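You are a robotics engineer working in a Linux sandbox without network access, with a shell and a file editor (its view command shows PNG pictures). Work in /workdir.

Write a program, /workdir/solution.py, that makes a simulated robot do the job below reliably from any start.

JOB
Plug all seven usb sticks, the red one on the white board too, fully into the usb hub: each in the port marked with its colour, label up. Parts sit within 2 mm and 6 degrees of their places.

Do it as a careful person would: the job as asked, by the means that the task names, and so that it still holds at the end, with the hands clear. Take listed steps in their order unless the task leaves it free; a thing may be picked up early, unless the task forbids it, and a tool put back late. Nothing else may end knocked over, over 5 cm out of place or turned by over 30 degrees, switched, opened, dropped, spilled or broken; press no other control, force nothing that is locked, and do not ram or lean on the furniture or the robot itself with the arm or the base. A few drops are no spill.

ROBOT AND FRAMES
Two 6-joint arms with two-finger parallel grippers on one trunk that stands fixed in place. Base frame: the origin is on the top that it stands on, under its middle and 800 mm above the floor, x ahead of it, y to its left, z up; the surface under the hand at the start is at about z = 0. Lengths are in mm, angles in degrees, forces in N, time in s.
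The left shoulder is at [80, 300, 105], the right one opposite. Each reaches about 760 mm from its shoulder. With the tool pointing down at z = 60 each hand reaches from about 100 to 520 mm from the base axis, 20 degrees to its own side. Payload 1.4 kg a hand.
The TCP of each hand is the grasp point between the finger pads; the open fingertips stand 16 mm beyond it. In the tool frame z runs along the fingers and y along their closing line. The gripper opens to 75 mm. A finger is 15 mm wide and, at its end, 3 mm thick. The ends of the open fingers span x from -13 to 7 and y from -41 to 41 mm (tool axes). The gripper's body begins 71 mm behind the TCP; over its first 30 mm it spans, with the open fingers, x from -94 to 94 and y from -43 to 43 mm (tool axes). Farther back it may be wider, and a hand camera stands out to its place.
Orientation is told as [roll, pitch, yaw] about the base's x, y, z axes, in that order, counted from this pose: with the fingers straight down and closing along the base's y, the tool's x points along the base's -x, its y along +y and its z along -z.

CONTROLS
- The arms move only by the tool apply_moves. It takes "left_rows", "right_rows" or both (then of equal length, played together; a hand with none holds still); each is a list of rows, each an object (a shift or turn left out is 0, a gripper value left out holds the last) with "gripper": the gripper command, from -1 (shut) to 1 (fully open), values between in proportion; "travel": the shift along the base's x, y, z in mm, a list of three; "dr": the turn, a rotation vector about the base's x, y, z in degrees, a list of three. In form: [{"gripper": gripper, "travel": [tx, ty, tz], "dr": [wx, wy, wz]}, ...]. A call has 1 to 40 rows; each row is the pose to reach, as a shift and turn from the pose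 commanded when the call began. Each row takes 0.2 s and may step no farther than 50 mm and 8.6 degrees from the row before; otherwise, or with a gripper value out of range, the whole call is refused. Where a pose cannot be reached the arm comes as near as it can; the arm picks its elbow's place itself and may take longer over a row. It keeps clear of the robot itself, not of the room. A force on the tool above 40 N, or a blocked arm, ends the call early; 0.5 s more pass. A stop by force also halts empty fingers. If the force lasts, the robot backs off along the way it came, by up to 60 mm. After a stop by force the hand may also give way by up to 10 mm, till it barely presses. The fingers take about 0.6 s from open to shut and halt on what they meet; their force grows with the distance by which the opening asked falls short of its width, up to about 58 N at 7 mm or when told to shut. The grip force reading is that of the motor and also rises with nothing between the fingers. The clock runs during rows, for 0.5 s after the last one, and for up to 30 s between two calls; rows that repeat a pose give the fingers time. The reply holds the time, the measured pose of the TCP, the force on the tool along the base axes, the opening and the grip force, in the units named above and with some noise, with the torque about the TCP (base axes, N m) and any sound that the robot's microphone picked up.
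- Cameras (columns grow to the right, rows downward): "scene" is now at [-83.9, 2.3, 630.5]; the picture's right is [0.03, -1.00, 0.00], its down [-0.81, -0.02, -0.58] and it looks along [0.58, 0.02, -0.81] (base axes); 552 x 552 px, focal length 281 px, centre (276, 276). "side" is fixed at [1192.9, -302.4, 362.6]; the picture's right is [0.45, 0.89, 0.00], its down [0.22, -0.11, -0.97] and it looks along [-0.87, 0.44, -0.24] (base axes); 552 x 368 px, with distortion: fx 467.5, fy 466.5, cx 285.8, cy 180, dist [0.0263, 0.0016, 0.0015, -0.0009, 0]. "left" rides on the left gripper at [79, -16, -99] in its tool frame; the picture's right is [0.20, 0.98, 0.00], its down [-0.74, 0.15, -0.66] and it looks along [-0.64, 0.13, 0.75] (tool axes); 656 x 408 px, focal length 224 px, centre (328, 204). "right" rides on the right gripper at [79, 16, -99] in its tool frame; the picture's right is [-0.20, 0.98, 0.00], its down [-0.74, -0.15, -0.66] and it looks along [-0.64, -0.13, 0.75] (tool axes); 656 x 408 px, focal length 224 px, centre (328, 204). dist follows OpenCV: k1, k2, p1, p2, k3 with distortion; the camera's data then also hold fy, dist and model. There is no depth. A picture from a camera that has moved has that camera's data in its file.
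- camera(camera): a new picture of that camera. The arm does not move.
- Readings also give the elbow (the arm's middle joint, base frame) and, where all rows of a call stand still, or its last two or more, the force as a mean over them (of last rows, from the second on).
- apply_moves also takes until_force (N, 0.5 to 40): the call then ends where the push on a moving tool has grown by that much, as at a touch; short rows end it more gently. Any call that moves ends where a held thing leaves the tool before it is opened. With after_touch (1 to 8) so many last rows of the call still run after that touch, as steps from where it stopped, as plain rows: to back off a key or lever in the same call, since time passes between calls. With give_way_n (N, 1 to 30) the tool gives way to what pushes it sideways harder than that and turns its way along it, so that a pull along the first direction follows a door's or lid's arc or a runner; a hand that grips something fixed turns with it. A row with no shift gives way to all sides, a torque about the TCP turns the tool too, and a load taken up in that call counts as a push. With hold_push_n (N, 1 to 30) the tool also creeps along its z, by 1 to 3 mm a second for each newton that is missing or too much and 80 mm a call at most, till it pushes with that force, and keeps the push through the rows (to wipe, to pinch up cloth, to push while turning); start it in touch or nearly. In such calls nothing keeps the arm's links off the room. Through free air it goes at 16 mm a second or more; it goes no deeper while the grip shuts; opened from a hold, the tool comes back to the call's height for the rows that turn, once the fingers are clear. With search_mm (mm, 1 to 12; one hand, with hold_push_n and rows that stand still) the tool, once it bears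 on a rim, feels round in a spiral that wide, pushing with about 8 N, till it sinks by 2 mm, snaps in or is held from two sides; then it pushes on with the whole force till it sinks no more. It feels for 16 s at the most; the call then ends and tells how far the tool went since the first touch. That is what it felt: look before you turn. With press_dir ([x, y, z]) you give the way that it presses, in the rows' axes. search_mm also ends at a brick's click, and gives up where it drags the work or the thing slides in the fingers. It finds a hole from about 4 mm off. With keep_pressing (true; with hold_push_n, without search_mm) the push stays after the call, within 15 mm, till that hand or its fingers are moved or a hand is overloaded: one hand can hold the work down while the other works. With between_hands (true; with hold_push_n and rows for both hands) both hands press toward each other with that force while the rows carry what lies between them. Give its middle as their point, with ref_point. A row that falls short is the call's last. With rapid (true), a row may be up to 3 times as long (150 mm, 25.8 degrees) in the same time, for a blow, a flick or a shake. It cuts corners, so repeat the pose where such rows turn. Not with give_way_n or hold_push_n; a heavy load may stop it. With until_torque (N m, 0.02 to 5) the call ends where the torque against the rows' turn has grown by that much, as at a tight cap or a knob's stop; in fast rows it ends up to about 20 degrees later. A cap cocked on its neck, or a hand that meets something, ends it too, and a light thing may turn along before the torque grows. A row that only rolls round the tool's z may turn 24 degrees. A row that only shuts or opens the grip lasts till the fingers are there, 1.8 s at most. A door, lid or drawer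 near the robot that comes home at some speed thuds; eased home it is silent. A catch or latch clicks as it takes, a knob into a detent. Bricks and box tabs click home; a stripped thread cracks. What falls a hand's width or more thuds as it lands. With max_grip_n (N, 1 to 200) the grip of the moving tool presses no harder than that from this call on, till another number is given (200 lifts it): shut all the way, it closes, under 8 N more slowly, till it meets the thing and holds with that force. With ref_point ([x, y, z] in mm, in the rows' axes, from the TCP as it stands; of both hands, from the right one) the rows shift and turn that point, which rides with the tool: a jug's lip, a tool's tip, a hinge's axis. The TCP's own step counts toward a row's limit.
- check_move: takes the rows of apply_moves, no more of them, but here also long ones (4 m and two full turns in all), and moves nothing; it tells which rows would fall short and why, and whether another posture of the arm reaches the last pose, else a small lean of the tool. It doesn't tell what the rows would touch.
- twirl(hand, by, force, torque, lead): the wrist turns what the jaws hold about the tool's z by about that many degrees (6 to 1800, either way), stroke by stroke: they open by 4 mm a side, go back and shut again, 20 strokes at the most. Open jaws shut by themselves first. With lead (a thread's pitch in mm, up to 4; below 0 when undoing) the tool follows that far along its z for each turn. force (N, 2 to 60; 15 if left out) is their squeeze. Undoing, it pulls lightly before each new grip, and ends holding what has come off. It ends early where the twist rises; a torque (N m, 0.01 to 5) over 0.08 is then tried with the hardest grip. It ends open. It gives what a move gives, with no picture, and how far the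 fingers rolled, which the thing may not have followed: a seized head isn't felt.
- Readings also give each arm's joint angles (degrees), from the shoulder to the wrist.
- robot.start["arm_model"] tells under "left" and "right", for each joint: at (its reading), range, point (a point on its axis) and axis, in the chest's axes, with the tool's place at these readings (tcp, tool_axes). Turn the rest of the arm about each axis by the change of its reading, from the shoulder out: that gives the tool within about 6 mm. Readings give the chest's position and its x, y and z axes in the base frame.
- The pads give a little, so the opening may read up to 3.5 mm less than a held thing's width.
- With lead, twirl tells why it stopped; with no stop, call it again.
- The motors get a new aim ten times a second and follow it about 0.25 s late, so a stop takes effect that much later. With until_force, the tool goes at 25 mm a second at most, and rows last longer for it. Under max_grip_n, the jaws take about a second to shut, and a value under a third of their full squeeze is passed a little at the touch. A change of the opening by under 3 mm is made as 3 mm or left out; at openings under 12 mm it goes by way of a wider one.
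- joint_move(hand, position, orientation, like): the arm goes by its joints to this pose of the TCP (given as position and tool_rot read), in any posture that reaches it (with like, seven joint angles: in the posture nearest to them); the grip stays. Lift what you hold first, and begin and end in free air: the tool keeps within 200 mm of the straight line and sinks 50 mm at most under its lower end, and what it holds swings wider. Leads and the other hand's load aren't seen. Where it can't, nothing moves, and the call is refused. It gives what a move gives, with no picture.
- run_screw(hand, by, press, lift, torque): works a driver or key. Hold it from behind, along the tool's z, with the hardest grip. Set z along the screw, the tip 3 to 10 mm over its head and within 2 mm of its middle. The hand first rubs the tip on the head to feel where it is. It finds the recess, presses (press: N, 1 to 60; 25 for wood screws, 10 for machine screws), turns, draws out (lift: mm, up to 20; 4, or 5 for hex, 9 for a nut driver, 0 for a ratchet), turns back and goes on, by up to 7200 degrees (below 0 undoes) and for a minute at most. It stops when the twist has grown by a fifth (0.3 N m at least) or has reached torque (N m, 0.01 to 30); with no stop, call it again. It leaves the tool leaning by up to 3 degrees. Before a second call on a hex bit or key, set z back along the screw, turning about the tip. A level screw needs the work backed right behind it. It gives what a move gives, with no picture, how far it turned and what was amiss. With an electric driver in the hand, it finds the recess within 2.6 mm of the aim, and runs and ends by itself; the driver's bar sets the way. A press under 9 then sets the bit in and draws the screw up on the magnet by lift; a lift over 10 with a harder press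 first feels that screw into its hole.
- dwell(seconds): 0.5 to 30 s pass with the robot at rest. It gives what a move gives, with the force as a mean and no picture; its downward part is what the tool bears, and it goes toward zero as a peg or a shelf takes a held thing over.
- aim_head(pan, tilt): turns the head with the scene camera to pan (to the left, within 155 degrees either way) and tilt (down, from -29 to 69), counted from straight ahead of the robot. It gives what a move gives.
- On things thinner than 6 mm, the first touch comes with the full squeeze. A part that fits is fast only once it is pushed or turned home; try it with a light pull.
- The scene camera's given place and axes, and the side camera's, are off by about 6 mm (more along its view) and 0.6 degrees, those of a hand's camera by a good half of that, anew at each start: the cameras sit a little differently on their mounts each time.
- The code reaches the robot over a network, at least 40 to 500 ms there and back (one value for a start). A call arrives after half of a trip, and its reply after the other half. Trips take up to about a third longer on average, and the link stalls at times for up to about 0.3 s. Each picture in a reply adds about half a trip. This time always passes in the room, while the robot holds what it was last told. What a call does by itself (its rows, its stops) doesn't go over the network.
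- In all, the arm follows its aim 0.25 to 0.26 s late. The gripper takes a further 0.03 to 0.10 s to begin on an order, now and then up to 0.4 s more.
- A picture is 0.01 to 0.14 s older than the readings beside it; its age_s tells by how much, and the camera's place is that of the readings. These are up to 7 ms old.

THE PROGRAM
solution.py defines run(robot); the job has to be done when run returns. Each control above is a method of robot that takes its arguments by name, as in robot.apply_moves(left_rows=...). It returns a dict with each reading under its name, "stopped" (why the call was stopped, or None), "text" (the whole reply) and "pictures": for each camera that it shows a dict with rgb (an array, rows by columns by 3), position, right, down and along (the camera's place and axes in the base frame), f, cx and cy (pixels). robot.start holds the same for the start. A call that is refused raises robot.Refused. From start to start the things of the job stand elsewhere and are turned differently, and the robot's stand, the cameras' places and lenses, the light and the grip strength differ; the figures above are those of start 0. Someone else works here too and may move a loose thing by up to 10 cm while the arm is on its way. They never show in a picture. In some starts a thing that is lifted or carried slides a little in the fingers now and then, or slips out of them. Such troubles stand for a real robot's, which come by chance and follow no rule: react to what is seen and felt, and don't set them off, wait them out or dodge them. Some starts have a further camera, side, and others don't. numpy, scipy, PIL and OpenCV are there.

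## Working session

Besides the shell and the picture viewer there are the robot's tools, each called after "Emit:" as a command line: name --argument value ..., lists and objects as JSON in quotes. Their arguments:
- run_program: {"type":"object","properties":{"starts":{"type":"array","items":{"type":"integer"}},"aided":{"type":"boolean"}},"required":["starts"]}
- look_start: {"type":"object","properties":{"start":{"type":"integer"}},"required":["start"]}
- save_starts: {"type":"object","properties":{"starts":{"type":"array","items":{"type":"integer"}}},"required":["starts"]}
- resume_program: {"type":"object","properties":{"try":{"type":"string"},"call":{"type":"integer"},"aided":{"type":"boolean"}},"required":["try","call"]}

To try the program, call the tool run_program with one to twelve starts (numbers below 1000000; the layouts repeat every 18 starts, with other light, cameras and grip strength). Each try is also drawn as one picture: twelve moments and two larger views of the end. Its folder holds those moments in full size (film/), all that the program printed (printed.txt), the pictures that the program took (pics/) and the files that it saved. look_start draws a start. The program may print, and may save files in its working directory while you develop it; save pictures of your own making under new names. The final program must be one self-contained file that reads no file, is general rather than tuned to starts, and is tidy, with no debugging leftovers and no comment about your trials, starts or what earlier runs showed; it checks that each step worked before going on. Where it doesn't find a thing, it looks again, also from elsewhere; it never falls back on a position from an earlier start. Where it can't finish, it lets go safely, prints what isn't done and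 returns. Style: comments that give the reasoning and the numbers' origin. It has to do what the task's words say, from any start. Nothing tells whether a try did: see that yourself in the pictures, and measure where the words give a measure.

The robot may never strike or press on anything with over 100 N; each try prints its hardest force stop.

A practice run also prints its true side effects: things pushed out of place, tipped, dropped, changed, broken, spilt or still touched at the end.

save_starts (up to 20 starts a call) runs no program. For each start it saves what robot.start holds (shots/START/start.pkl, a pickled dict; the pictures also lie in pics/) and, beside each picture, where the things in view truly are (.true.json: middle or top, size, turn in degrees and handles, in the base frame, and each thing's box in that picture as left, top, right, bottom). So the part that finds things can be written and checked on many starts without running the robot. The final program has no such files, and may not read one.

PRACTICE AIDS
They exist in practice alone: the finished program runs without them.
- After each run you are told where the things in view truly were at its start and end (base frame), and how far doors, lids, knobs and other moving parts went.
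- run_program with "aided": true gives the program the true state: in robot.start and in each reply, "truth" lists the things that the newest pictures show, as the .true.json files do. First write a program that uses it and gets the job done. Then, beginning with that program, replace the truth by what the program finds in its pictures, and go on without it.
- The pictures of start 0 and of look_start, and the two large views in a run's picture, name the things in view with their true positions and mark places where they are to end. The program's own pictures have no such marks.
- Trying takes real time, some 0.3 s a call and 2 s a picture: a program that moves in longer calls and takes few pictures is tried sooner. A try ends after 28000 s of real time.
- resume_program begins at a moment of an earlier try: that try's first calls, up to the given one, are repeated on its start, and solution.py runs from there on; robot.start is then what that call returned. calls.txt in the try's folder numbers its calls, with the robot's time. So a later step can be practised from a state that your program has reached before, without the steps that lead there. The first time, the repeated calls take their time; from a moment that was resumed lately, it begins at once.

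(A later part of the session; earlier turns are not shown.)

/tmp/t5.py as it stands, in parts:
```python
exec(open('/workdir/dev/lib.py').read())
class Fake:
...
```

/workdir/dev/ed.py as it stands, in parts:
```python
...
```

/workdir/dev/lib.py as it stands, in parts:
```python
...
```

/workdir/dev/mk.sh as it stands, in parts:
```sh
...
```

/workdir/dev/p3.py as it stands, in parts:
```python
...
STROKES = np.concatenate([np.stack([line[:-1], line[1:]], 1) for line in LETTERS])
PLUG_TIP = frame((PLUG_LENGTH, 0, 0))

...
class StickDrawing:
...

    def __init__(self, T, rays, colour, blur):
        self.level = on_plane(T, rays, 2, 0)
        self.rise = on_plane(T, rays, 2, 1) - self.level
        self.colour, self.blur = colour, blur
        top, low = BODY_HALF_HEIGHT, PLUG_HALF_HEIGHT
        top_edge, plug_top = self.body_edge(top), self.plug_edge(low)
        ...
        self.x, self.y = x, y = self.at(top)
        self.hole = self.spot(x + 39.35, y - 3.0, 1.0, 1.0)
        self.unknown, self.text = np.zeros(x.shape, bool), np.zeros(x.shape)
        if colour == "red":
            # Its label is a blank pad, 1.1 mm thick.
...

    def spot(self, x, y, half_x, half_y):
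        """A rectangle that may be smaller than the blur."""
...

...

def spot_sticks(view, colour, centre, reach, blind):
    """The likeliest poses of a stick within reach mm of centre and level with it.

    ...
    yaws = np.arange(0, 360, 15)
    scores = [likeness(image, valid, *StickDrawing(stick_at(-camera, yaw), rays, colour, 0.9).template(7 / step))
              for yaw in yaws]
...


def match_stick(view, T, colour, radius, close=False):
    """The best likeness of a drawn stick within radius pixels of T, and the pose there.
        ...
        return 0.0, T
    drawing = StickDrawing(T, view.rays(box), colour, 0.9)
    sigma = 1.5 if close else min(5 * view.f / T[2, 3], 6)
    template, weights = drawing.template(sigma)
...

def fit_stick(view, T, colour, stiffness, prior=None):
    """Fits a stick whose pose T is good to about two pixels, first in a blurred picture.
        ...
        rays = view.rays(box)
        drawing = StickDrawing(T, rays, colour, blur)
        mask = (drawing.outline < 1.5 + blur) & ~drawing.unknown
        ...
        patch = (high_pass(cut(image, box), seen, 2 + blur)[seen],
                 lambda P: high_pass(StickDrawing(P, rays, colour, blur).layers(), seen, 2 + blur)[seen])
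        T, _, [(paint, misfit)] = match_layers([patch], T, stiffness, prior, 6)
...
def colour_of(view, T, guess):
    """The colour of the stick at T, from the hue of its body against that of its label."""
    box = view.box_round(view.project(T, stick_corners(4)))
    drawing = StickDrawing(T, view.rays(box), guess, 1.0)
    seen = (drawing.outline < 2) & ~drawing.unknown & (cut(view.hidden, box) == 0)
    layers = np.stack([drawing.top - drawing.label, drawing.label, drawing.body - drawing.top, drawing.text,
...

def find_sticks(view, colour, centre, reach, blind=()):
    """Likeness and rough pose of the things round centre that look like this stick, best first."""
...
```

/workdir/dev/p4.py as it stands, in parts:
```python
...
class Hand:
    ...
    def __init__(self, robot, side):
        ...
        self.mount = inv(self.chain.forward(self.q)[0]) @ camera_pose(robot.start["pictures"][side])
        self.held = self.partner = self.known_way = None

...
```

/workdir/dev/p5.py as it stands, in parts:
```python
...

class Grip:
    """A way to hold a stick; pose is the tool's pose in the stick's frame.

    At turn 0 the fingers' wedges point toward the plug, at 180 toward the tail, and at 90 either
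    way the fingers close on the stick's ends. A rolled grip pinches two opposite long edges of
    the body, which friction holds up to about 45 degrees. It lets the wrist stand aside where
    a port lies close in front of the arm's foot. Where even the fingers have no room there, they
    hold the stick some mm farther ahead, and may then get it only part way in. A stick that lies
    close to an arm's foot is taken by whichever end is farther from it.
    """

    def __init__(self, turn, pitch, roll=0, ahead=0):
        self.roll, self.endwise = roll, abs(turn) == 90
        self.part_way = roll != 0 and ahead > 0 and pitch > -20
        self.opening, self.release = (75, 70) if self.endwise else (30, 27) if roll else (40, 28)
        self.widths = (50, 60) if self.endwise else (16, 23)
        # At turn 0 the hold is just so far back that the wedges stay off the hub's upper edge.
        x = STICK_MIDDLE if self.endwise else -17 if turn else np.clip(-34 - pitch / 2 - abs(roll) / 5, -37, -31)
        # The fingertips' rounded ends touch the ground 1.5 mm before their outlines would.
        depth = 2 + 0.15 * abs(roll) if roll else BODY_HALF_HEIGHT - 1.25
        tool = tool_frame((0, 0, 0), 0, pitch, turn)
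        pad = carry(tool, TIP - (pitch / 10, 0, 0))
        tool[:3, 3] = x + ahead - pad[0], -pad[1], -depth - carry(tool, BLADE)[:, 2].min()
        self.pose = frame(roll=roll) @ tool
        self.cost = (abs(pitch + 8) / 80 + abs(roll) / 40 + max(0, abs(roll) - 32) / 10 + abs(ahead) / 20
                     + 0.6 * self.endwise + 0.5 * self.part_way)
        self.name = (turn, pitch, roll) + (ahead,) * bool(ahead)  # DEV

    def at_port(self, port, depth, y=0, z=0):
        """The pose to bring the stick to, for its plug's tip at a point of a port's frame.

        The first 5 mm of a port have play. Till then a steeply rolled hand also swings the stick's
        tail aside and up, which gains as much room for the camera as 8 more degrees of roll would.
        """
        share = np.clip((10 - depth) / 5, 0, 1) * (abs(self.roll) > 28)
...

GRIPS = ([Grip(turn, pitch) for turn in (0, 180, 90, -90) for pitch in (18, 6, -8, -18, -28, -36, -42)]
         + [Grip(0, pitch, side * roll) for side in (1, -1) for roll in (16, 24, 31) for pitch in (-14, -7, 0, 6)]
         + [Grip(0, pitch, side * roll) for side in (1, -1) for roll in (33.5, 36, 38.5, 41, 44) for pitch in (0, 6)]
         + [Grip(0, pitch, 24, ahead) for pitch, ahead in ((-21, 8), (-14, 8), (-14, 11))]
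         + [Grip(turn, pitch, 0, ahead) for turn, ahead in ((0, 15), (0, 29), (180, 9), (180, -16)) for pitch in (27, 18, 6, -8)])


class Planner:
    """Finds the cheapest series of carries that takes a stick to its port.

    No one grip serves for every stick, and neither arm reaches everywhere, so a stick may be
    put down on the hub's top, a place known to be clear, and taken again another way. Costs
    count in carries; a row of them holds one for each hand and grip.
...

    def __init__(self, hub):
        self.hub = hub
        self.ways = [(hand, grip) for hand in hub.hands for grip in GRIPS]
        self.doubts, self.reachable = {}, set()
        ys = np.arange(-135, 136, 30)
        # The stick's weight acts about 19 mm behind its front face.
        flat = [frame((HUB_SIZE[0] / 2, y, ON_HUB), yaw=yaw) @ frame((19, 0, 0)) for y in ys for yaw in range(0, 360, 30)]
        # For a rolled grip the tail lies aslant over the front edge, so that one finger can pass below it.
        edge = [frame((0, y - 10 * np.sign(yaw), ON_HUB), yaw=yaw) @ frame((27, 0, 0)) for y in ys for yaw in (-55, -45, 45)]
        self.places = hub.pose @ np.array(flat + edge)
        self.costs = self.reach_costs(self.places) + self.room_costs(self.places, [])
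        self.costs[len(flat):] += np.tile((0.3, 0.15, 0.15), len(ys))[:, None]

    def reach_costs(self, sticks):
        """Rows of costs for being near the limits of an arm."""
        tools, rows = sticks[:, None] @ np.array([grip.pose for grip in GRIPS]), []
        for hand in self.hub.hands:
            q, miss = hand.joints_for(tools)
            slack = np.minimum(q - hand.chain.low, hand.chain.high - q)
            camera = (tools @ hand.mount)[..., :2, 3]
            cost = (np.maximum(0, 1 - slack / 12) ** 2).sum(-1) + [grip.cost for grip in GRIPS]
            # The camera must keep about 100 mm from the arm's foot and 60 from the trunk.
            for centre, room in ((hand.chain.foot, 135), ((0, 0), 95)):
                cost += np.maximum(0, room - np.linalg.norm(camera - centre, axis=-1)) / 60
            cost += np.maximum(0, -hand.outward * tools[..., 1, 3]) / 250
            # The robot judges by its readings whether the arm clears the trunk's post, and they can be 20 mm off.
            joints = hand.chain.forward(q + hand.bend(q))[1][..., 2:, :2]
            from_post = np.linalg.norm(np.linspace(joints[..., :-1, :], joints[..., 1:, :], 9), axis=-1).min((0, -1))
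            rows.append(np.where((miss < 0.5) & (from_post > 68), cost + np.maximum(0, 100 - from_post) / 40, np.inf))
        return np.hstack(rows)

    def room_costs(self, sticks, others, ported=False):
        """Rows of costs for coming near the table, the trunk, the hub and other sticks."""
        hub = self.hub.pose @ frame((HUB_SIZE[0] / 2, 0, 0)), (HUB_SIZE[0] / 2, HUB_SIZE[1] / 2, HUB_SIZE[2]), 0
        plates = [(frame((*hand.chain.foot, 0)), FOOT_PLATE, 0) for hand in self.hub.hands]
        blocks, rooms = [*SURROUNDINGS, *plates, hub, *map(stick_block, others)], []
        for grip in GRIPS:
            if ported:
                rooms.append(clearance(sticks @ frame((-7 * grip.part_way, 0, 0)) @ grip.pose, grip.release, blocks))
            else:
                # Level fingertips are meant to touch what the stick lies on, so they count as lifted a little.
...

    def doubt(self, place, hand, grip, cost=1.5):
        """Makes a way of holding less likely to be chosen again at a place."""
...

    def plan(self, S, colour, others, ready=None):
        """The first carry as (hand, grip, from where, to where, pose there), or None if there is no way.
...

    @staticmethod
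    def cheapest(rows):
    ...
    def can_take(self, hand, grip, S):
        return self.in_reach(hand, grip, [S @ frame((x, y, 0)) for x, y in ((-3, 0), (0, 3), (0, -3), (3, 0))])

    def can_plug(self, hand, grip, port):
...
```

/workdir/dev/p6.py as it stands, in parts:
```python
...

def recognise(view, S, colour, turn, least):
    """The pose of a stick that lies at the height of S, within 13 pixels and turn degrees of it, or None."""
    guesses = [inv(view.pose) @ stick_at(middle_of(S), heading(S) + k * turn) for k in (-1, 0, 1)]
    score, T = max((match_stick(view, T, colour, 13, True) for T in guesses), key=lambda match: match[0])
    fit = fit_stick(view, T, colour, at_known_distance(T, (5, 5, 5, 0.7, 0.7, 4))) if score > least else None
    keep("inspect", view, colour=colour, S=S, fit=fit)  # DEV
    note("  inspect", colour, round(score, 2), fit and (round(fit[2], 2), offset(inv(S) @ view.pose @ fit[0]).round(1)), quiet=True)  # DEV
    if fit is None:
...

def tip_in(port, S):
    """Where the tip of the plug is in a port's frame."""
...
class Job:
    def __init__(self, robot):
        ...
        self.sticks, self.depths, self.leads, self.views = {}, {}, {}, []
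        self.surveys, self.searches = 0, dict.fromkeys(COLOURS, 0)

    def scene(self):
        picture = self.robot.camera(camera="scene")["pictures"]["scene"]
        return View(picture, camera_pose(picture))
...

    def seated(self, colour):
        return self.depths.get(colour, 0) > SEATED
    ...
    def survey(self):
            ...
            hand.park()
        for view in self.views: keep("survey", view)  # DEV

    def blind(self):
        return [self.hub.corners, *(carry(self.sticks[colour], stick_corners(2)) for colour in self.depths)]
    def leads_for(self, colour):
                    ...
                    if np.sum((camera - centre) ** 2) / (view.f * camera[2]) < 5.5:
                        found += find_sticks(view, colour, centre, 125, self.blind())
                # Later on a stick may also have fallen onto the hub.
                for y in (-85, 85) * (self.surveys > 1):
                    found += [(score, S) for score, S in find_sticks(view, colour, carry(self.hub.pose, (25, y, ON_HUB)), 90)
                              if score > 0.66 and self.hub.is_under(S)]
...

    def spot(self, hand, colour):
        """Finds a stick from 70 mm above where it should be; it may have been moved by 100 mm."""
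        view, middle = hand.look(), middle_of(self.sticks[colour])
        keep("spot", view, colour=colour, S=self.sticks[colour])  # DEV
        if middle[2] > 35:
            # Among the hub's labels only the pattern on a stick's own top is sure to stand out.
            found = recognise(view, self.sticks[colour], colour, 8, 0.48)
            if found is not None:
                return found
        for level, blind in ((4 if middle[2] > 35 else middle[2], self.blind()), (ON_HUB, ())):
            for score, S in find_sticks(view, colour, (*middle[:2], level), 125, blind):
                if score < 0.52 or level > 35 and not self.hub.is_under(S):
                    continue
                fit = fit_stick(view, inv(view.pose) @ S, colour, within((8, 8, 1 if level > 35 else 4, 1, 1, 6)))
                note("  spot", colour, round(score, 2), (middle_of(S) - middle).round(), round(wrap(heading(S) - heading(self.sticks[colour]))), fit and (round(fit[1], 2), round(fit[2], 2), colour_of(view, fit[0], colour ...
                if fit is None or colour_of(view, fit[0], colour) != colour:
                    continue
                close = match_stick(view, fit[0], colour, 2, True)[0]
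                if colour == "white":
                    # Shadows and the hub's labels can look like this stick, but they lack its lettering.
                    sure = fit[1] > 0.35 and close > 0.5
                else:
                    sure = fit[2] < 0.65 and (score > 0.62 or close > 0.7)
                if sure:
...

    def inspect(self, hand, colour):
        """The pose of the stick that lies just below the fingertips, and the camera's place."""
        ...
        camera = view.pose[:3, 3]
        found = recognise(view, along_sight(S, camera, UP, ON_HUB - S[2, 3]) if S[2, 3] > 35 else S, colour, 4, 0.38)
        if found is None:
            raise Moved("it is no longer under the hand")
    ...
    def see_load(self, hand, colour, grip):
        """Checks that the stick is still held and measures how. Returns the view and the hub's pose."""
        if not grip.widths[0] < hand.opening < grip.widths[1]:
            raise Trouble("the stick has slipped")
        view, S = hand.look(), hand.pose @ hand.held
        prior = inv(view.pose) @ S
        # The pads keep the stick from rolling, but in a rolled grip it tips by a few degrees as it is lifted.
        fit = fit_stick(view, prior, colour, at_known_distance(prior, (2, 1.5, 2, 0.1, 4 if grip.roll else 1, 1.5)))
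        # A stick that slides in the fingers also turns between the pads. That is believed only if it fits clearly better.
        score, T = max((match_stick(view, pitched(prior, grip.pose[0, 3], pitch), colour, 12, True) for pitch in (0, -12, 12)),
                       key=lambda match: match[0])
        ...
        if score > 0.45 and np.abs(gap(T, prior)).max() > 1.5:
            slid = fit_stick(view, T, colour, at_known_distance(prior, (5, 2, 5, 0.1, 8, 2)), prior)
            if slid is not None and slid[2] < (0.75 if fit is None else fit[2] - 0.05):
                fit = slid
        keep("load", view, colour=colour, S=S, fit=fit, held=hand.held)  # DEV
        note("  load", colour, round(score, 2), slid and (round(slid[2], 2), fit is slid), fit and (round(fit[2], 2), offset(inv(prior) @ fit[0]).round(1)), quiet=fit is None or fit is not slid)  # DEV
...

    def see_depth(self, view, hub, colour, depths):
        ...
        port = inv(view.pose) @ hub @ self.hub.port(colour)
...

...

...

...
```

View /tmp/m.png

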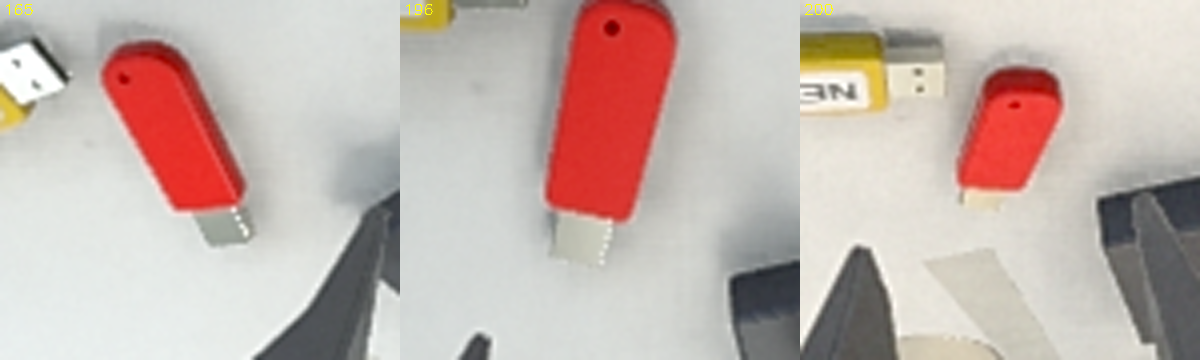

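```bash
cd /workdir; cat > /tmp/ed2.py <<'E'
import sys; sys.path.insert(0,'/workdir/dev')
from ed import *
p3,p4,p5,p6=(f'/workdir/dev/p{k}.py' for k in (3,4,5,6))
# ---- vision
sub(p3,'''PLUG_TIP = frame(''','''# A stick that has fallen may lie on its label. To the cameras it is then another kind of stick,
# whose name is its colour with this ending; its pose is told as if it lay the right way up.
UNDERSIDE = " underside"
PLUG_TIP = frame(''')
sub(p3,'''    def __init__(self, T, rays, colour, blur):
''','''    def __init__(self, T, rays, kind, blur):
''')
sub(p3,'''        self.colour, self.blur = colour, blur
''','''        self.colour = colour = kind.split()[0]
''')
sub(p3,'''        self.hole = self.spot(x + 39.35, y - 3.0, 1.0, 1.0)
        self.unknown, self.text = np.zeros(x.shape, bool), np.zeros(x.shape)
''','''        self.hole = self.spot(x + 39.35, y - (-3.0 if UNDERSIDE in kind else 3.0), 1.0, 1.0)
        self.unknown, self.text = np.zeros(x.shape, bool), np.zeros(x.shape)
        if UNDERSIDE in kind:
            self.label = self.windows = np.zeros(x.shape)
            return
''')
sub(p3,'def spot_sticks(view, colour, centre','def spot_sticks(view, kind, centre')
sub(p3,'rays, colour, 0.9).template(7 / step))','rays, kind, 0.9).template(7 / step))')
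sub(p3,'def match_stick(view, T, colour, radius, close=False):','def match_stick(view, T, kind, radius, close=False):')
sub(p3,'''    drawing = StickDrawing(T, view.rays(box), colour, 0.9)
''','''    drawing, close = StickDrawing(T, view.rays(box), kind, 0.9), close and UNDERSIDE not in kind
''')
sub(p3,'def fit_stick(view, T, colour, stiffness','def fit_stick(view, T, kind, stiffness')
sub(p3,'StickDrawing(T, rays, colour, blur)','StickDrawing(T, rays, kind, blur)')
sub(p3,'StickDrawing(P, rays, colour, blur)','StickDrawing(P, rays, kind, blur)')
sub(p3,'''    box = view.box_round(view.project(T, stick_corners(4)))
    drawing = StickDrawing(T, view.rays(box), guess, 1.0)
''','''    if UNDERSIDE in guess:
        return guess
    box = view.box_round(view.project(T, stick_corners(4)))
    drawing = StickDrawing(T, view.rays(box), guess, 1.0)
''')
sub(p3,'''    """The colour of the stick at T, from the hue of its body against that of its label."""''','''    """The colour of the stick at T, from the hue of its body against that of its label, if that shows."""''')
between(p3,'def find_sticks(',None,'''def find_sticks(view, kind, centre, reach, blind=()):
    """Likeness and rough pose of the things round centre that look like this stick, best first."""
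    found = []
    for S in spot_sticks(view, kind, np.array(centre, float), reach, blind):
        guesses = [inv(view.pose) @ stick_at(middle_of(S), heading(S) + turn) for turn in (-6, 0, 6, 174, 180, 186)]
        score, T = max((match_stick(view, T, kind, 4) for T in guesses), key=lambda match: match[0])
        if score > 0.4:
            found.append((score - 0.25 * (colour_of(view, T, kind) != kind), view.pose @ T))
    return sorted(found, key=lambda entry: -entry[0])
''')
# ---- grips
between(p5,'class Grip:','    def at_port(','''class Grip:
    """A way to hold a stick; pose is the tool's pose in the stick's frame.

    At turn 0 the fingers' wedges point toward the plug, at 180 toward the tail, and at 90 either
    way the fingers close on the stick's ends. A rolled grip pinches two opposite long edges of
    the body, which friction holds up to about 45 degrees. It lets the wrist stand aside where
    a port lies close in front of the arm's foot. Where even the fingers have no room there, they
    hold the stick some mm farther ahead, and may then get it only part way in. A stick that lies
    close to an arm's foot is taken by whichever end is farther from it.

    A grip's use is to carry, only to push on a stick that is in its port, or to turn one over.
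    """

    def __init__(self, turn, pitch, roll=0, ahead=0, use="carry"):
        self.roll, self.endwise, self.use = roll, abs(turn) == 90, use
        self.part_way = roll != 0 and ahead > 0 and pitch > -20
        self.opening, self.release = (75, 70) if self.endwise else (30, 27) if roll else (40, 28)
        self.widths = (50, 60) if self.endwise else (16, 23)
        # At turn 0 the hold is just so far back that the wedges stay off the hub's upper edge.
        x = STICK_MIDDLE if self.endwise else -17 if turn else np.clip(-34 - pitch / 2 - abs(roll) / 5, -37, -31)
        # The fingertips' rounded ends touch the ground 1.5 mm before their outlines would.
        depth = 2 + 0.13 * abs(roll) - 1.5 * (use == "push") if roll else BODY_HALF_HEIGHT - 1.25
        tool = tool_frame((0, 0, 0), 0, pitch, turn)
        pad = carry(tool, TIP - (pitch / 10, 0, 0))
        tool[:3, 3] = x + ahead - pad[0], -pad[1], -depth - carry(tool, BLADE)[:, 2].min()
        self.pose = frame(roll=roll) @ tool
        # A stroke stands a flat stick on its long side. The hand can swing no farther without
        # meeting the hub with its wedges at one end or the table with its camera at the other.
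        self.stroke = frame((0, 0, BODY_HALF_WIDTH - BODY_HALF_HEIGHT), roll=84 * np.sign(turn))
        self.cost = (abs(pitch + 8) / 80 + abs(roll) / 40 + max(0, abs(roll) - 32) / 10 * (use == "carry")
                     + abs(ahead) / 20 + 0.6 * self.endwise)
        self.name = (turn, pitch, roll) + (ahead,) * bool(ahead)  # DEV

''')
between(p5,'GRIPS = (','class Planner','''GRIPS = ([Grip(turn, pitch) for turn in (0, 180, 90, -90) for pitch in (18, 6, -8, -18, -28, -36, -42)]
         + [Grip(turn, pitch, 0, ahead) for turn, ahead in ((0, 15), (0, 29), (180, 9), (180, -16)) for pitch in (27, 18, 6, -8)]
         + [Grip(0, pitch, side * roll) for side in (1, -1) for roll in (16, 24) for pitch in (-14, -7, 0, 6)]
         + [Grip(0, pitch, 24, ahead) for pitch, ahead in ((-21, 8), (-14, 8), (-14, 11))]
         # Steep grips roll to the left, where the lower finger can pass the hub's end.
         + [Grip(0, pitch, 31) for pitch in (-14, -7, 0)]
         + [Grip(0, pitch, roll, -1) for roll in (-31, -33.5, -36, -38.5, -41, -44) for pitch in (0, 3, 6)]
         + [Grip(0, pitch, roll, -4, "push") for roll in (-31, -36, -41, -46) for pitch in (0, 4)]
         + [Grip(turn, 28, use="turn") for turn in (90, -90)])


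''')
between(p5,'    def __init__(self, hub):','    def doubt(','''    def __init__(self, hub):
        self.hub = hub
        self.ways = [(hand, grip) for hand in hub.hands for grip in GRIPS]
        self.doubts, self.reachable = {}, set()
        ys = np.arange(-135, 136, 30)
        # The stick's weight acts about 19 mm behind its front face.
        flat = [frame((HUB_SIZE[0] / 2, y, ON_HUB), yaw=yaw) @ frame((19, 0, 0)) for y in ys for yaw in range(0, 360, 30)]
        # For a rolled grip the tail lies aslant over the front edge, so that one finger can pass below it.
        edge = [frame((0, y - 10 * np.sign(yaw), ON_HUB), yaw=yaw) @ frame((27, 0, 0)) for y in ys for yaw in (-55, -45, 45)]
        self.places = hub.pose @ np.array(flat + edge)
        self.costs = self.reach_costs(self.places) + self.room_costs(self.places, [])
        self.costs[len(flat):] += np.tile((0.3, 0.15, 0.15), len(ys))[:, None] + self.unless(lambda grip: grip.use != "turn")

    def unless(self, test):
        """A row of costs that rules out the grips which fail a test."""
        return np.array([0 if test(grip) else np.inf for _, grip in self.ways])

    def reach_costs(self, sticks, grips=GRIPS):
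        """Rows of costs for being near the limits of an arm."""
        tools, rows = sticks[:, None] @ np.array([grip.pose for grip in grips]), []
        for hand in self.hub.hands:
            q, miss = hand.joints_for(tools)
            slack = np.minimum(q - hand.chain.low, hand.chain.high - q)
            camera = (tools @ hand.mount)[..., :2, 3]
            cost = (np.maximum(0, 1 - slack / 12) ** 2).sum(-1) + [grip.cost for grip in grips]
            # The camera must keep about 100 mm from the arm's foot and 60 from the trunk.
            for centre, room in ((hand.chain.foot, 135), ((0, 0), 95)):
                cost += np.maximum(0, room - np.linalg.norm(camera - centre, axis=-1)) / 60
            cost += np.maximum(0, -hand.outward * tools[..., 1, 3]) / 250
            # The robot judges by its readings whether the arm clears the trunk's post, and they can be 20 mm off.
            joints = hand.chain.forward(q + hand.bend(q))[1][..., 2:, :2]
            from_post = np.linalg.norm(np.linspace(joints[..., :-1, :], joints[..., 1:, :], 9), axis=-1).min((0, -1))
            rows.append(np.where((miss < 0.5) & (from_post > 68), cost + np.maximum(0, 100 - from_post) / 40, np.inf))
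        return np.hstack(rows)

    def room_costs(self, sticks, others, grips=GRIPS, ported=False):
        """Rows of costs for coming near the table, the trunk, the hub and other sticks."""
        hub = self.hub.pose @ frame((HUB_SIZE[0] / 2, 0, 0)), (HUB_SIZE[0] / 2, HUB_SIZE[1] / 2, HUB_SIZE[2]), 0
        plates = [(frame((*hand.chain.foot, 0)), FOOT_PLATE, 0) for hand in self.hub.hands]
        blocks, rooms = [*SURROUNDINGS, *plates, hub, *map(stick_block, others)], []
        for grip in grips:
            if ported:
                rooms.append(np.minimum(*(clearance(sticks @ grip.pose, opening, blocks) for opening in (20, grip.release))))
            else:
                # Level fingertips are meant to touch what the stick lies on, so they count as lifted a little.
                rooms.append(clearance(raised(sticks @ grip.pose, 0 if grip.roll else 5), grip.opening, blocks))
        room = np.stack(rooms, -1)
        return np.tile(np.where(room > 0, np.maximum(0, 1 - room / 4.5) * 0.7, np.inf), 2)

    def stroke_costs(self, sticks, others):
        """Rows of costs for the far end of the stroke, in the grips that turn a stick over."""
        rows = np.zeros((len(sticks), len(self.ways)))
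        for k, grip in enumerate(GRIPS):
            if grip.use == "turn":
                ends = sticks @ grip.stroke
                rows[:, k::len(GRIPS)] = self.reach_costs(ends, [grip]) + self.room_costs(ends, others, [grip])
        return rows

    def source(self, S, others):
        """The name of the place where a stick lies, and its row of costs."""
        for k, place in enumerate(self.places):
            if np.linalg.norm(middle_of(place) - middle_of(S)) < 6 and abs(wrap(heading(place) - heading(S))) < 8:
                return k, self.costs[k]
        # Far from the hub an arm's heights can be 10 mm off; no stick lies below the table.
        level = raised(S, max(0, BODY_HALF_HEIGHT - S[2, 3]))
        row = (self.reach_costs(S[None]) + self.room_costs(level[None], others))[0]
        # Wide open fingers may meet something unknown; rolled ones would meet what the stick lies on.
        row += [np.inf if grip.roll else 2.0 * grip.endwise for _, grip in self.ways]
        return tuple(np.round(np.r_[middle_of(S)[:2] / 15, heading(S) / 15])), row

    def port_costs(self, seat, others, again=False):
        """The row of costs at a port. A first push may end with the fingers on the hub, if the stick is half in."""
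        home, half = self.room_costs(np.array([seat, on_axis(seat, 6.5)]), others, ported=True)
        row = self.reach_costs(seat[None])[0] + (3 * home if again else np.minimum(home, half + 0.7))
        return row + self.unless(lambda grip: not grip.endwise and grip.pose[0, 0] < 0)

    def way_to_port(self, colour, others, depth):
        """The best hand and grip for a stick that is part way in its port."""
        seat = self.hub.pose @ self.hub.port(colour)
        row = self.port_costs(seat, others, True) + self.doubts.get((colour, "again"), 0)
        for way in np.argsort(row)[:np.isfinite(row).sum()]:
            hand, grip = self.ways[way]
            if self.in_reach(hand, grip, [on_axis(seat, depth - 1), on_axis(seat, PLUG_LENGTH + 3)], PUSH):
                return hand, grip
        raise Trouble("no hand gets to the port")

''')
between(p5,'    def plan(self','    @staticmethod','''    def plan(self, S, goal, others, ready=None):
        """The first carry as (hand, grip, from where, to where, pose there), or None if there is no way.

        The goal is the colour of a port, or "over" for a stick that has to be turned over. The other
        places are named as in source. The carry ready, for which a hand is already over the stick,
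        is preferred.
        """
        start, first = self.source(S, others)
        names, poses = [*range(len(self.places)), start, goal], [*self.places, S, S]
        rows = np.vstack([self.costs, first, self.unless(lambda grip: grip.use == "turn")])
        if goal == "over":
            rows[:-1] += self.stroke_costs(np.array(poses[:-1]), others) + self.unless(lambda grip: grip.use != "push")
        else:
            poses[-1] = self.hub.pose @ self.hub.port(goal)
            rows[-1] = self.port_costs(poses[-1], others)
            rows += self.unless(lambda grip: grip.use == "carry")
        rows[-2] -= [0.4 * (way == ready) for way in self.ways]
        for other in others:
            if other[2, 3] > 35:
                rows[:-2][np.linalg.norm(self.places[:, :3, 3] - other[:3, 3], axis=1) < 110] = np.inf
        while True:
            carries = self.cheapest(rows + [self.doubts.get(name, np.zeros(len(self.ways))) for name in names])
            if carries is None:
                return None
            # The robot's own check has the last word; the port is the likeliest to fail it.
            stops = [(node, way) for way, *nodes in carries for node in nodes if names[node] != "over"][::-1]
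            for node, way in stops:
                if (names[node], way) not in self.reachable:
                    if not (self.can_plug if names[node] == goal else self.can_take)(*self.ways[way], poses[node]):
                        note("   blocked", names[node], self.ways[way][0].side, self.ways[way][1].name, quiet=True)  # DEV
                        self.doubt(names[node], *self.ways[way], np.inf)
                        break
                    self.reachable.add((names[node], way))
            else:
                note("  plan", [(self.ways[w][0].side, self.ways[w][1].name, names[b] if b == len(names) - 1 else show(inv(self.hub.pose) @ poses[b])[[1, 5]].round().tolist()) for w, a, b in carries], quiet=True)  # DEV
                way, _, end = carries[0]
                return (*self.ways[way], start, names[end], poses[end])

''')
sub(p5,'''        return self.in_reach(hand, grip, [S @ frame((x, y, 0)) for x, y in ((-3, 0), (0, 3), (0, -3), (3, 0))])
''','''        spots = [S @ frame((x, y, 0)) for x, y in ((-3, 0), (0, 3), (0, -3), (3, 0))]
        return self.in_reach(hand, grip, spots) and (grip.use != "turn" or self.in_reach(hand, grip, spots @ grip.stroke))
''')
# ---- job
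sub(p6,'''        self.surveys, self.searches = 0, dict.fromkeys(COLOURS, 0)
''','''        self.surveys, self.searches = 0, dict.fromkeys(COLOURS, 0)
        # kinds tells which side of a stick is up; of one that was dropped or turned, that is in doubt.
        self.kinds, self.tumbled = {colour: colour for colour in COLOURS}, set()
''')
sub(p6,'''    def seated(self, colour):''','''    def likely_kinds(self, colour):
        return (colour, colour + UNDERSIDE) if colour in self.tumbled else (self.kinds[colour],)

    def seated(self, colour):''')
sub(p6,'''            for view in self.views:
                camera = view.pose[:3, 3]
''','''            for view, kind in itertools.product(self.views, self.likely_kinds(colour)):
                camera = view.pose[:3, 3]
''')
sub(p6,'found += find_sticks(view, colour, centre, 125','found += find_sticks(view, kind, centre, 125')
sub(p6,'for score, S in find_sticks(view, colour, carry(','for score, S in find_sticks(view, kind, carry(')
sub(p6,'def recognise(view, S, colour, turn, least):','def recognise(view, S, kind, turn, least):')
sub(p6,'''max((match_stick(view, T, colour, 13, True) for''','''max((match_stick(view, T, kind, 13, True) for''')
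sub(p6,'''    fit = fit_stick(view, T, colour, at_known_distance(T, (5, 5, 5, 0.7, 0.7, 4))) if score > least else None
    keep("inspect", view, colour=colour, S=S, fit=fit)  # DEV
    note("  inspect", colour,''','''    fit = fit_stick(view, T, kind, at_known_distance(T, (5, 5, 5, 0.7, 0.7, 4))) if score > least else None
    keep("inspect", view, colour=kind, S=S, fit=fit)  # DEV
    note("  inspect", kind,''')
sub(p6,'''def tip_in(''','''def confirm(view, S, kind, score):
    """The exact pose of something that looks like a stick by the given score, or None if it is none."""
    fit = fit_stick(view, inv(view.pose) @ S, kind, within((8, 8, 1 if S[2, 3] > 35 else 4, 1, 1, 6)))
    note("  spot", kind, round(score, 2), middle_of(S).round(), round(heading(S)), fit and (round(fit[1], 2), round(fit[2], 2), colour_of(view, fit[0], kind), round(match_stick(view, fit[0], kind, 2, True)[0], 2)), quiet=True)  # DEV
    if fit is None or colour_of(view, fit[0], kind) != kind:
        return None
    close = match_stick(view, fit[0], kind, 2, True)[0]
    if kind == "white":
        # Shadows and the hub's labels can look like this stick, but they lack its lettering.
        sure = fit[1] > 0.35 and close > 0.5
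    else:
        sure = fit[2] < 0.65 and (score > 0.62 or close > 0.7)
    return lying(view.pose @ fit[0]) if sure else None


def tip_in(''')
between(p6,'    def spot(self','    def inspect(','''    def spot(self, hand, colour):
        """Finds a stick from 70 mm above where it should be; it may have been moved by 100 mm."""
        view, middle = hand.look(), middle_of(self.sticks[colour])
        keep("spot", view, colour=self.kinds[colour], S=self.sticks[colour])  # DEV
        if middle[2] > 35 and colour not in self.tumbled:
            # Among the hub's labels only the pattern on a stick's own top is sure to stand out.
            found = recognise(view, self.sticks[colour], self.kinds[colour], 8, 0.48)
            if found is not None:
                return found
        likes = [(score, S, kind) for kind in self.likely_kinds(colour)
                 for level, blind in ((4 if middle[2] > 35 else middle[2], self.blind()), (ON_HUB, ()))
                 for score, S in find_sticks(view, kind, (*middle[:2], level), 125, blind)
                 if score > 0.52 and (level < 35 or self.hub.is_under(S))]
        # A stick on the table can also be taken for one on the hub, so the level that it should have goes first.
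        for score, S, kind in sorted(likes, key=lambda like: 0.15 * (abs(like[1][2, 3] - middle[2]) > 20) - like[0]):
            found = confirm(view, S, kind, score)
            if found is not None:
                self.kinds[colour] = kind
                self.tumbled.discard(colour)
                return found
        raise Lost("it is not where it seemed to be")

''')
sub(p6,'''        found = recognise(view, along_sight(S, camera, UP, ON_HUB - S[2, 3]) if S[2, 3] > 35 else S, colour, 4, 0.38)
''','''        if S[2, 3] > 35:
            S = along_sight(S, camera, UP, ON_HUB - S[2, 3])
        found = recognise(view, S, self.kinds[colour], 4, 0.38)
''')
sub(p6,'''        if not grip.widths[0] < hand.opening < grip.widths[1]:
            raise Trouble("the stick has slipped")
        view, S = hand.look(), hand.pose @ hand.held
''','''        # In a rolled grip the fingers come 0.1 mm closer for each degree that the stick rolls on.
        if not (hand.width - 0.65 if grip.roll else grip.widths[0]) < hand.opening < grip.widths[1]:
            raise Trouble("the stick has slipped")
        view, S, kind = hand.look(), hand.pose @ hand.held, self.kinds[colour]
''')
sub(p6,'fit = fit_stick(view, prior, colour, at_known','fit = fit_stick(view, prior, kind, at_known')
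sub(p6,'pitch), colour, 12, True)','pitch), kind, 12, True)')
sub(p6,'slid = fit_stick(view, T, colour,','slid = fit_stick(view, T, kind,')
sub(p6,'keep("load", view, colour=colour,','keep("load", view, colour=kind,')
sub(p6,'''        hand.held = inv(grip.pose @ nudge(error * (1, 0, 1, 0, 1, 0)))
''','''        hand.held, hand.width = inv(grip.pose @ nudge(error * (1, 0, 1, 0, 1, 0))), hand.opening
''')
sub(p4,'self.held = self.partner = self.known_way = None','self.held = self.width = self.partner = self.known_way = None')
sub(p6,'''            step = self.planner.plan(guess, colour, self.others(colour), ready)
''','''            kind = self.kinds[colour]
            step = self.planner.plan(guess, "over" if UNDERSIDE in kind else colour, self.others(colour), ready)
''')
sub(p6,'''            if np.abs(gap(self.sticks[colour], guess)).max() < 6 + 3 * attempt:''','''            if np.abs(gap(self.sticks[colour], guess)).max() < 6 + 3 * attempt and kind == self.kinds[colour]:''')
sub(p6,'''    def set_down(self''','''    def turn_over(self, hand, colour, grip):
        """Rolls a stick that is held by its ends onto its long side, and with a second stroke onto its back."""
        S = self.sticks[colour]
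        self.tumbled.add(colour)
        for stroke in range(2):
            if stroke:
                hand.travel(back(S @ grip.pose, 24), grip.opening)
                hand.settle(back(S @ grip.pose, 12))
                self.grasp(hand, grip, S, 0)
            end = S @ grip.stroke
            hand.travel(raised(end @ inv(hand.held), 20))
            hand.settle(raised(end @ inv(hand.held), 10))
            self.set_down(hand, grip, raised(end, -1.5))
            keep("turn", hand.look(), colour=colour, S=S)  # DEV
        self.kinds[colour] = colour

    def set_down(self''')
sub(p6,'''            else:
                self.put_down(hand, colour, grip, pose)
''','''            elif place == "over":
                self.turn_over(hand, colour, grip)
            else:
                self.put_down(hand, colour, grip, pose)
''')
sub(p6,'''        if colour in self.depths or hand.held is None:
            self.let_go(hand, grip)
        elif hand.opening < 5:
''','''        if colour in self.depths or hand.held is None:
            self.let_go(hand, grip)
            return
        self.tumbled.add(colour)
        if hand.opening < 5:
''')
sub(p6,'''        """Looks how deep a stick that was let go sits in its port."""
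        view = hand.look()
        depth = self.see_depth(view, self.see_hub(view, self.sticks[colour]), colour, (4, 7, 10, 13))
''','''        """Looks how deep a stick that was let go sits in its port. Returns the port's pose as seen."""
        view = hand.look()
        port = self.see_hub(view, self.sticks[colour]) @ self.hub.port(colour)
        depth = self.see_depth(view, port, colour)
''')
sub(p6,'''            del self.depths[colour]
''','''            del self.depths[colour]
            self.tumbled.add(colour)
''')
sub(p6,'''            self.depths[colour] = depth

''','''            self.depths[colour] = depth
        return port

''')
sub(p6,'''    def see_depth(self, view, hub, colour, depths):
        """How deep a stick is in its port; it is looked for near the given depths. None if it is not there."""
        port = inv(view.pose) @ hub @ self.hub.port(colour)
''','''    def see_depth(self, view, port, colour):
        """How deep a stick is in its port, or None if it is not there."""
        port = inv(view.pose) @ port
''')
sub(p6,'for depth in depths\n','for depth in (4, 7, 10, 13)\n')
sub(p6,'self.planner.way_to_port(colour, self.others(colour))','self.planner.way_to_port(colour, self.others(colour), self.depths[colour])')
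sub(p6,'''        self.check_port(hand, colour)
        if colour in self.depths and not self.seated(colour):''','''        port = self.check_port(hand, colour)
        if colour in self.depths and not self.seated(colour):''')
sub(p6,'for _ in range(8):\n            if self.seated','for _ in range(12):\n            if self.seated')
E
python3 /tmp/ed2.py && dev/mk.sh; cat /tmp/t5.py
```

```text
exec(open('/workdir/dev/lib.py').read())
class Fake:
    def __init__(s,st):s.start=st
    def check_move(s,**k):return {'text':'ok'}
def truth(s):
    seen={}
    for f in sorted(glob.glob(f'/workdir/shots/{s}/pics/*.true.json')):
        d=json.load(open(f));items=d if isinstance(d,list) else d.get('things',d)
        for t in items:
            if 'usb' in t['name']:seen[tuple(t['centre'])]=t
    return list(seen.values())
def fake_reach(hand,grip,S,ported):
    if ported and hand.side=="left" and S[1,3]>200 and (S@frame((-ported,0,0))@grip.pose)[0,3]<107:return False
    T=S@frame((-25 if ported else 0,0,0))@grip.pose;c=(T@hand.mount)[:2,3]
    return np.linalg.norm(c-hand.chain.foot)>85 and np.linalg.norm(c)>60
if __name__=='__main__':
  for s in map(int,sys.argv[1:]):
    st=pickle.load(open(f'/workdir/shots/{s}/start.pkl','rb'));rb=Fake(st);hands=[Hand(rb,x) for x in('left','right')]
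    p=st['pictures']['scene'];hub=HubSurvey(hands,*find_hub(View(p,camera_pose(p))))
    t0=time.time();P=Planner(hub);P.in_reach=fake_reach;print(s,hub.place.round(),round(time.time()-t0,1),np.isfinite(P.costs).mean().round(2))
    others=[]
    for c,t in zip(COLOURS,truth(s)):
        P.plan(tpose(t),c,others) or print('NONE',c);others.append(hub.pose@hub.port(c))
    print(time.time()-t0)
```

```bash
cd /workdir; cat > /tmp/ed3.py <<'E'
import sys; sys.path.insert(0,'/workdir/dev')
from ed import *
p3,p4,p5,p6=(f'/workdir/dev/p{k}.py' for k in (3,4,5,6))
sub(p6,'''        # kinds tells which side of a stick is up; of one that was dropped or turned, that is in doubt.
        self.kinds, self.tumbled = {colour: colour for colour in COLOURS}, set()
''','''        # What each stick may look like from above, the likelier kind first.
        self.kinds = {colour: [colour] for colour in COLOURS}
''')
sub(p6,'''    def likely_kinds(self, colour):
        return (colour, colour + UNDERSIDE) if colour in self.tumbled else (self.kinds[colour],)
''','''    def doubt_side(self, colour):
        self.kinds[colour] = [colour, colour + UNDERSIDE]
''')
sub(p6,'self.likely_kinds(colour)','self.kinds[colour]',0)
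sub(p6,'self.tumbled.add(colour)','self.doubt_side(colour)',0)
sub(p6,'''        self.kinds[colour] = colour

''','''
''')
sub(p6,'''        S = self.sticks[colour]
        self.doubt_side(colour)
        for stroke''','''        S = self.sticks[colour]
        self.doubt_side(colour)
        for stroke''')
between(p6,'        keep("spot", view','        likes = ','''        keep("spot", view, colour=self.kinds[colour][0], S=self.sticks[colour])  # DEV
        if middle[2] > 35:
            # Among the hub's labels only the pattern on a stick's own top is sure to stand out.
            found = recognise(view, self.sticks[colour], self.kinds[colour][0], 8, 0.48)
            if found is not None:
                del self.kinds[colour][1:]
                return found
''')
sub(p6,'''                self.kinds[colour] = kind
                self.tumbled.discard(colour)
''','''                self.kinds[colour] = [kind]
''')
sub(p6,'recognise(view, S, self.kinds[colour], 4','recognise(view, S, self.kinds[colour][0], 4')
sub(p6,'hand.pose @ hand.held, self.kinds[colour]\n','hand.pose @ hand.held, self.kinds[colour][0]\n')
sub(p6,'kind = self.kinds[colour]\n            step','kind = self.kinds[colour][0]\n            step')
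sub(p6,'and kind == self.kinds[colour]:','and [kind] == self.kinds[colour]:')
sub('/tmp/t5.py','''def fake_reach(hand,grip,S,ported):
    if ported and hand.side=="left" and S[1,3]>200 and (S@frame((-ported,0,0))@grip.pose)[0,3]<107:return False
    T=S@frame((-25 if ported else 0,0,0))@grip.pose;c=(T@hand.mount)[:2,3]
    return np.linalg.norm(c-hand.chain.foot)>85 and np.linalg.norm(c)>60
''','''def fake_reach(hand,grip,sticks,push=0):
    T=np.array(sticks)@grip.pose;c=(T@hand.mount)[:,:2,3]
    if push and hand.side=="left" and T[0,1,3]>200 and T[0,0,3]<107:return False
    return np.linalg.norm(c-hand.chain.foot,axis=1).min()>float(os.environ.get('R',77)) and np.linalg.norm(c,axis=1).min()>60
''')
between('/tmp/t5.py','    others=[]',None,'''    others=[]
    for c,t in zip(COLOURS,truth(s)):
        if c in('red','white') or os.environ.get('ALL'):P.plan(tpose(t),c,others) or print('NONE',c)
        if c=='red':print('again',[(d,P.way_to_port(c,others,d)[1].name) for d in (7,10.5)])
        others.append(hub.pose@hub.port(c))
    print('stations',np.isfinite(P.costs+P.stroke_costs(P.places,others)+P.unless(lambda g:g.use=='turn')).sum())
    for t in truth(s)[2:4]:P.plan(tpose(t),'over',others[:6]) or print('NONE over')
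    print(time.time()-t0)
''')
E
python3 /tmp/ed3.py && dev/mk.sh; python3 /tmp/t5.py 0 2 5 11 4 2>&1 | sed 's/np.float64//g' | cut -c1-200
```

```text
0 [262. 128.   0.] 4.8 0.26
  plan [('left', (-90, -42, 0), [-105.0, 0.0]), ('left', (0, -8, 0), 'red')]
again [(7, (0, -8, 0)), (10.5, (0, -8, 0))]
  plan [('left', (0, -8, 0), 'white')]
stations 59
  plan [('right', (0, -8, 0), [-88.0, 120.0]), ('left', (-90, 28, 0), 'over')]
  plan [('right', (0, -8, 0), [-88.0, 120.0]), ('left', (-90, 28, 0), 'over')]
6.066040992736816
2 [210. 178.   1.] 5.6 0.25
  plan [('left', (-90, -28, 0), [-144.0, -45.0]), ('right', (0, -7, 31), 'red')]
again [(7, (0, 0, -46, -4)), (10.5, (0, 0, -46, -4))]
  plan [('right', (180, -8, 0), [-144.0, -45.0]), ('left', (0, -14, 24), 'white')]
stations 72
  plan [('right', (180, 6, 0), [-96.0, 150.0]), ('left', (90, 28, 0), 'over')]
  plan [('left', (0, -8, 0), [-84.0, -30.0]), ('left', (-90, 28, 0), 'over')]
6.914940595626831
5 [210. 144.   1.] 5.3 0.26
  plan [('left', (-90, -28, 0), [-144.0, -45.0]), ('right', (0, -7, 24), 'red')]
again [(7, (0, -14, 24)), (10.5, (0, -14, 24))]
  plan [('left', (180, -8, 0), [-126.0, 30.0]), ('left', (0, -8, 0), 'white')]
stations 68
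  plan [('right', (180, -28, 0), [-84.0, -30.0]), ('left', (-90, 28, 0), 'over')]
  plan [('right', (0, -8, 0), [-66.0, 150.0]), ('left', (90, 28, 0), 'over')]
6.585649490356445
11 [170.  64.   1.] 4.7 0.3
  plan [('left', (0, 6, 0), 'red')]
again [(7, (0, -8, 0)), (10.5, (0, -8, 0))]
  plan [('left', (0, -8, 0), 'white')]
stations 69
  plan [('right', (0, 18, 0), [-126.0, 30.0]), ('right', (90, 28, 0), 'over')]
  plan [('right', (180, -8, 0), [-144.0, -150.0]), ('right', (-90, 28, 0), 'over')]
5.991519927978516
4 [204.  40.   0.] 5.1 0.3
  plan [('left', (-90, -28, 0), [-15.0, 0.0]), ('left', (0, -8, 0), 'red')]
again [(7, (0, -8, 0)), (10.5, (0, -8, 0))]
  plan [('right', (0, -8, 0), 'white')]
stations 68
  plan [('right', (0, -8, 0), [-126.0, 30.0]), ('right', (90, 28, 0), 'over')]
  plan [('right', (0, -8, 0), [-126.0, 30.0]), ('right', (90, 28, 0), 'over')]
6.410523891448975
```

```bash
cd /workdir; cat > dev/e31.py <<'E'
# dev: lets sticks fall on purpose, to practise the recovery
_carry = Job.carry_on
STATE = {'colour': None, 'done': set(), 'job': None}
def carry_on(self, colour):
    STATE['colour'], STATE['job'] = colour, self
    _carry(self, colour)
Job.carry_on = carry_on
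_ga = Recorder.__getattr__
def ga(self, name):
    f = _ga(self, name)
    if name != 'apply_moves': return f
    def call(**k):
        job = STATE['job']; side = 'left' if 'left_rows' in k else 'right'; rows = k[side + '_rows']
        if 'rng' not in STATE: STATE['rng'] = np.random.default_rng(int(abs(self.start['left_position'][0] * 977 + self.start['right_position'][2] * 131)))
        rng = STATE['rng']
        if job and STATE['colour'] not in STATE['done'] and len(rows) > 14 and np.linalg.norm(rows[-1]['travel']) > 60:
            hand = job.hands[side == 'right']
            if hand.held is not None and rng.random() < 0.75:
                STATE['done'].add(STATE['colour'])
                cut_ = int(rng.integers(3, len(rows) - 7)); rows = rows[:cut_ + 4]
                rows[cut_]['gripper'] = min(1, (hand.opening + 8) / 37.5 - 1); rows[cut_ + 3]['gripper'] = -1
                f(**{side + '_rows': rows})
                o = dict(f(**{side + '_rows': [{'gripper': -1}] * 3})); o['stopped'] = 'DROP'
                return o
        return f(**k)
    return call
Recorder.__getattr__ = ga
E
sed -i 's/if REC.loud < 12: print(REC.calls, line\[:120\])/if REC.loud < 4: print(REC.calls, line[:100])/' dev/rec.py; dev/mk.sh dev/e31.py
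```

```text
(no output)
```

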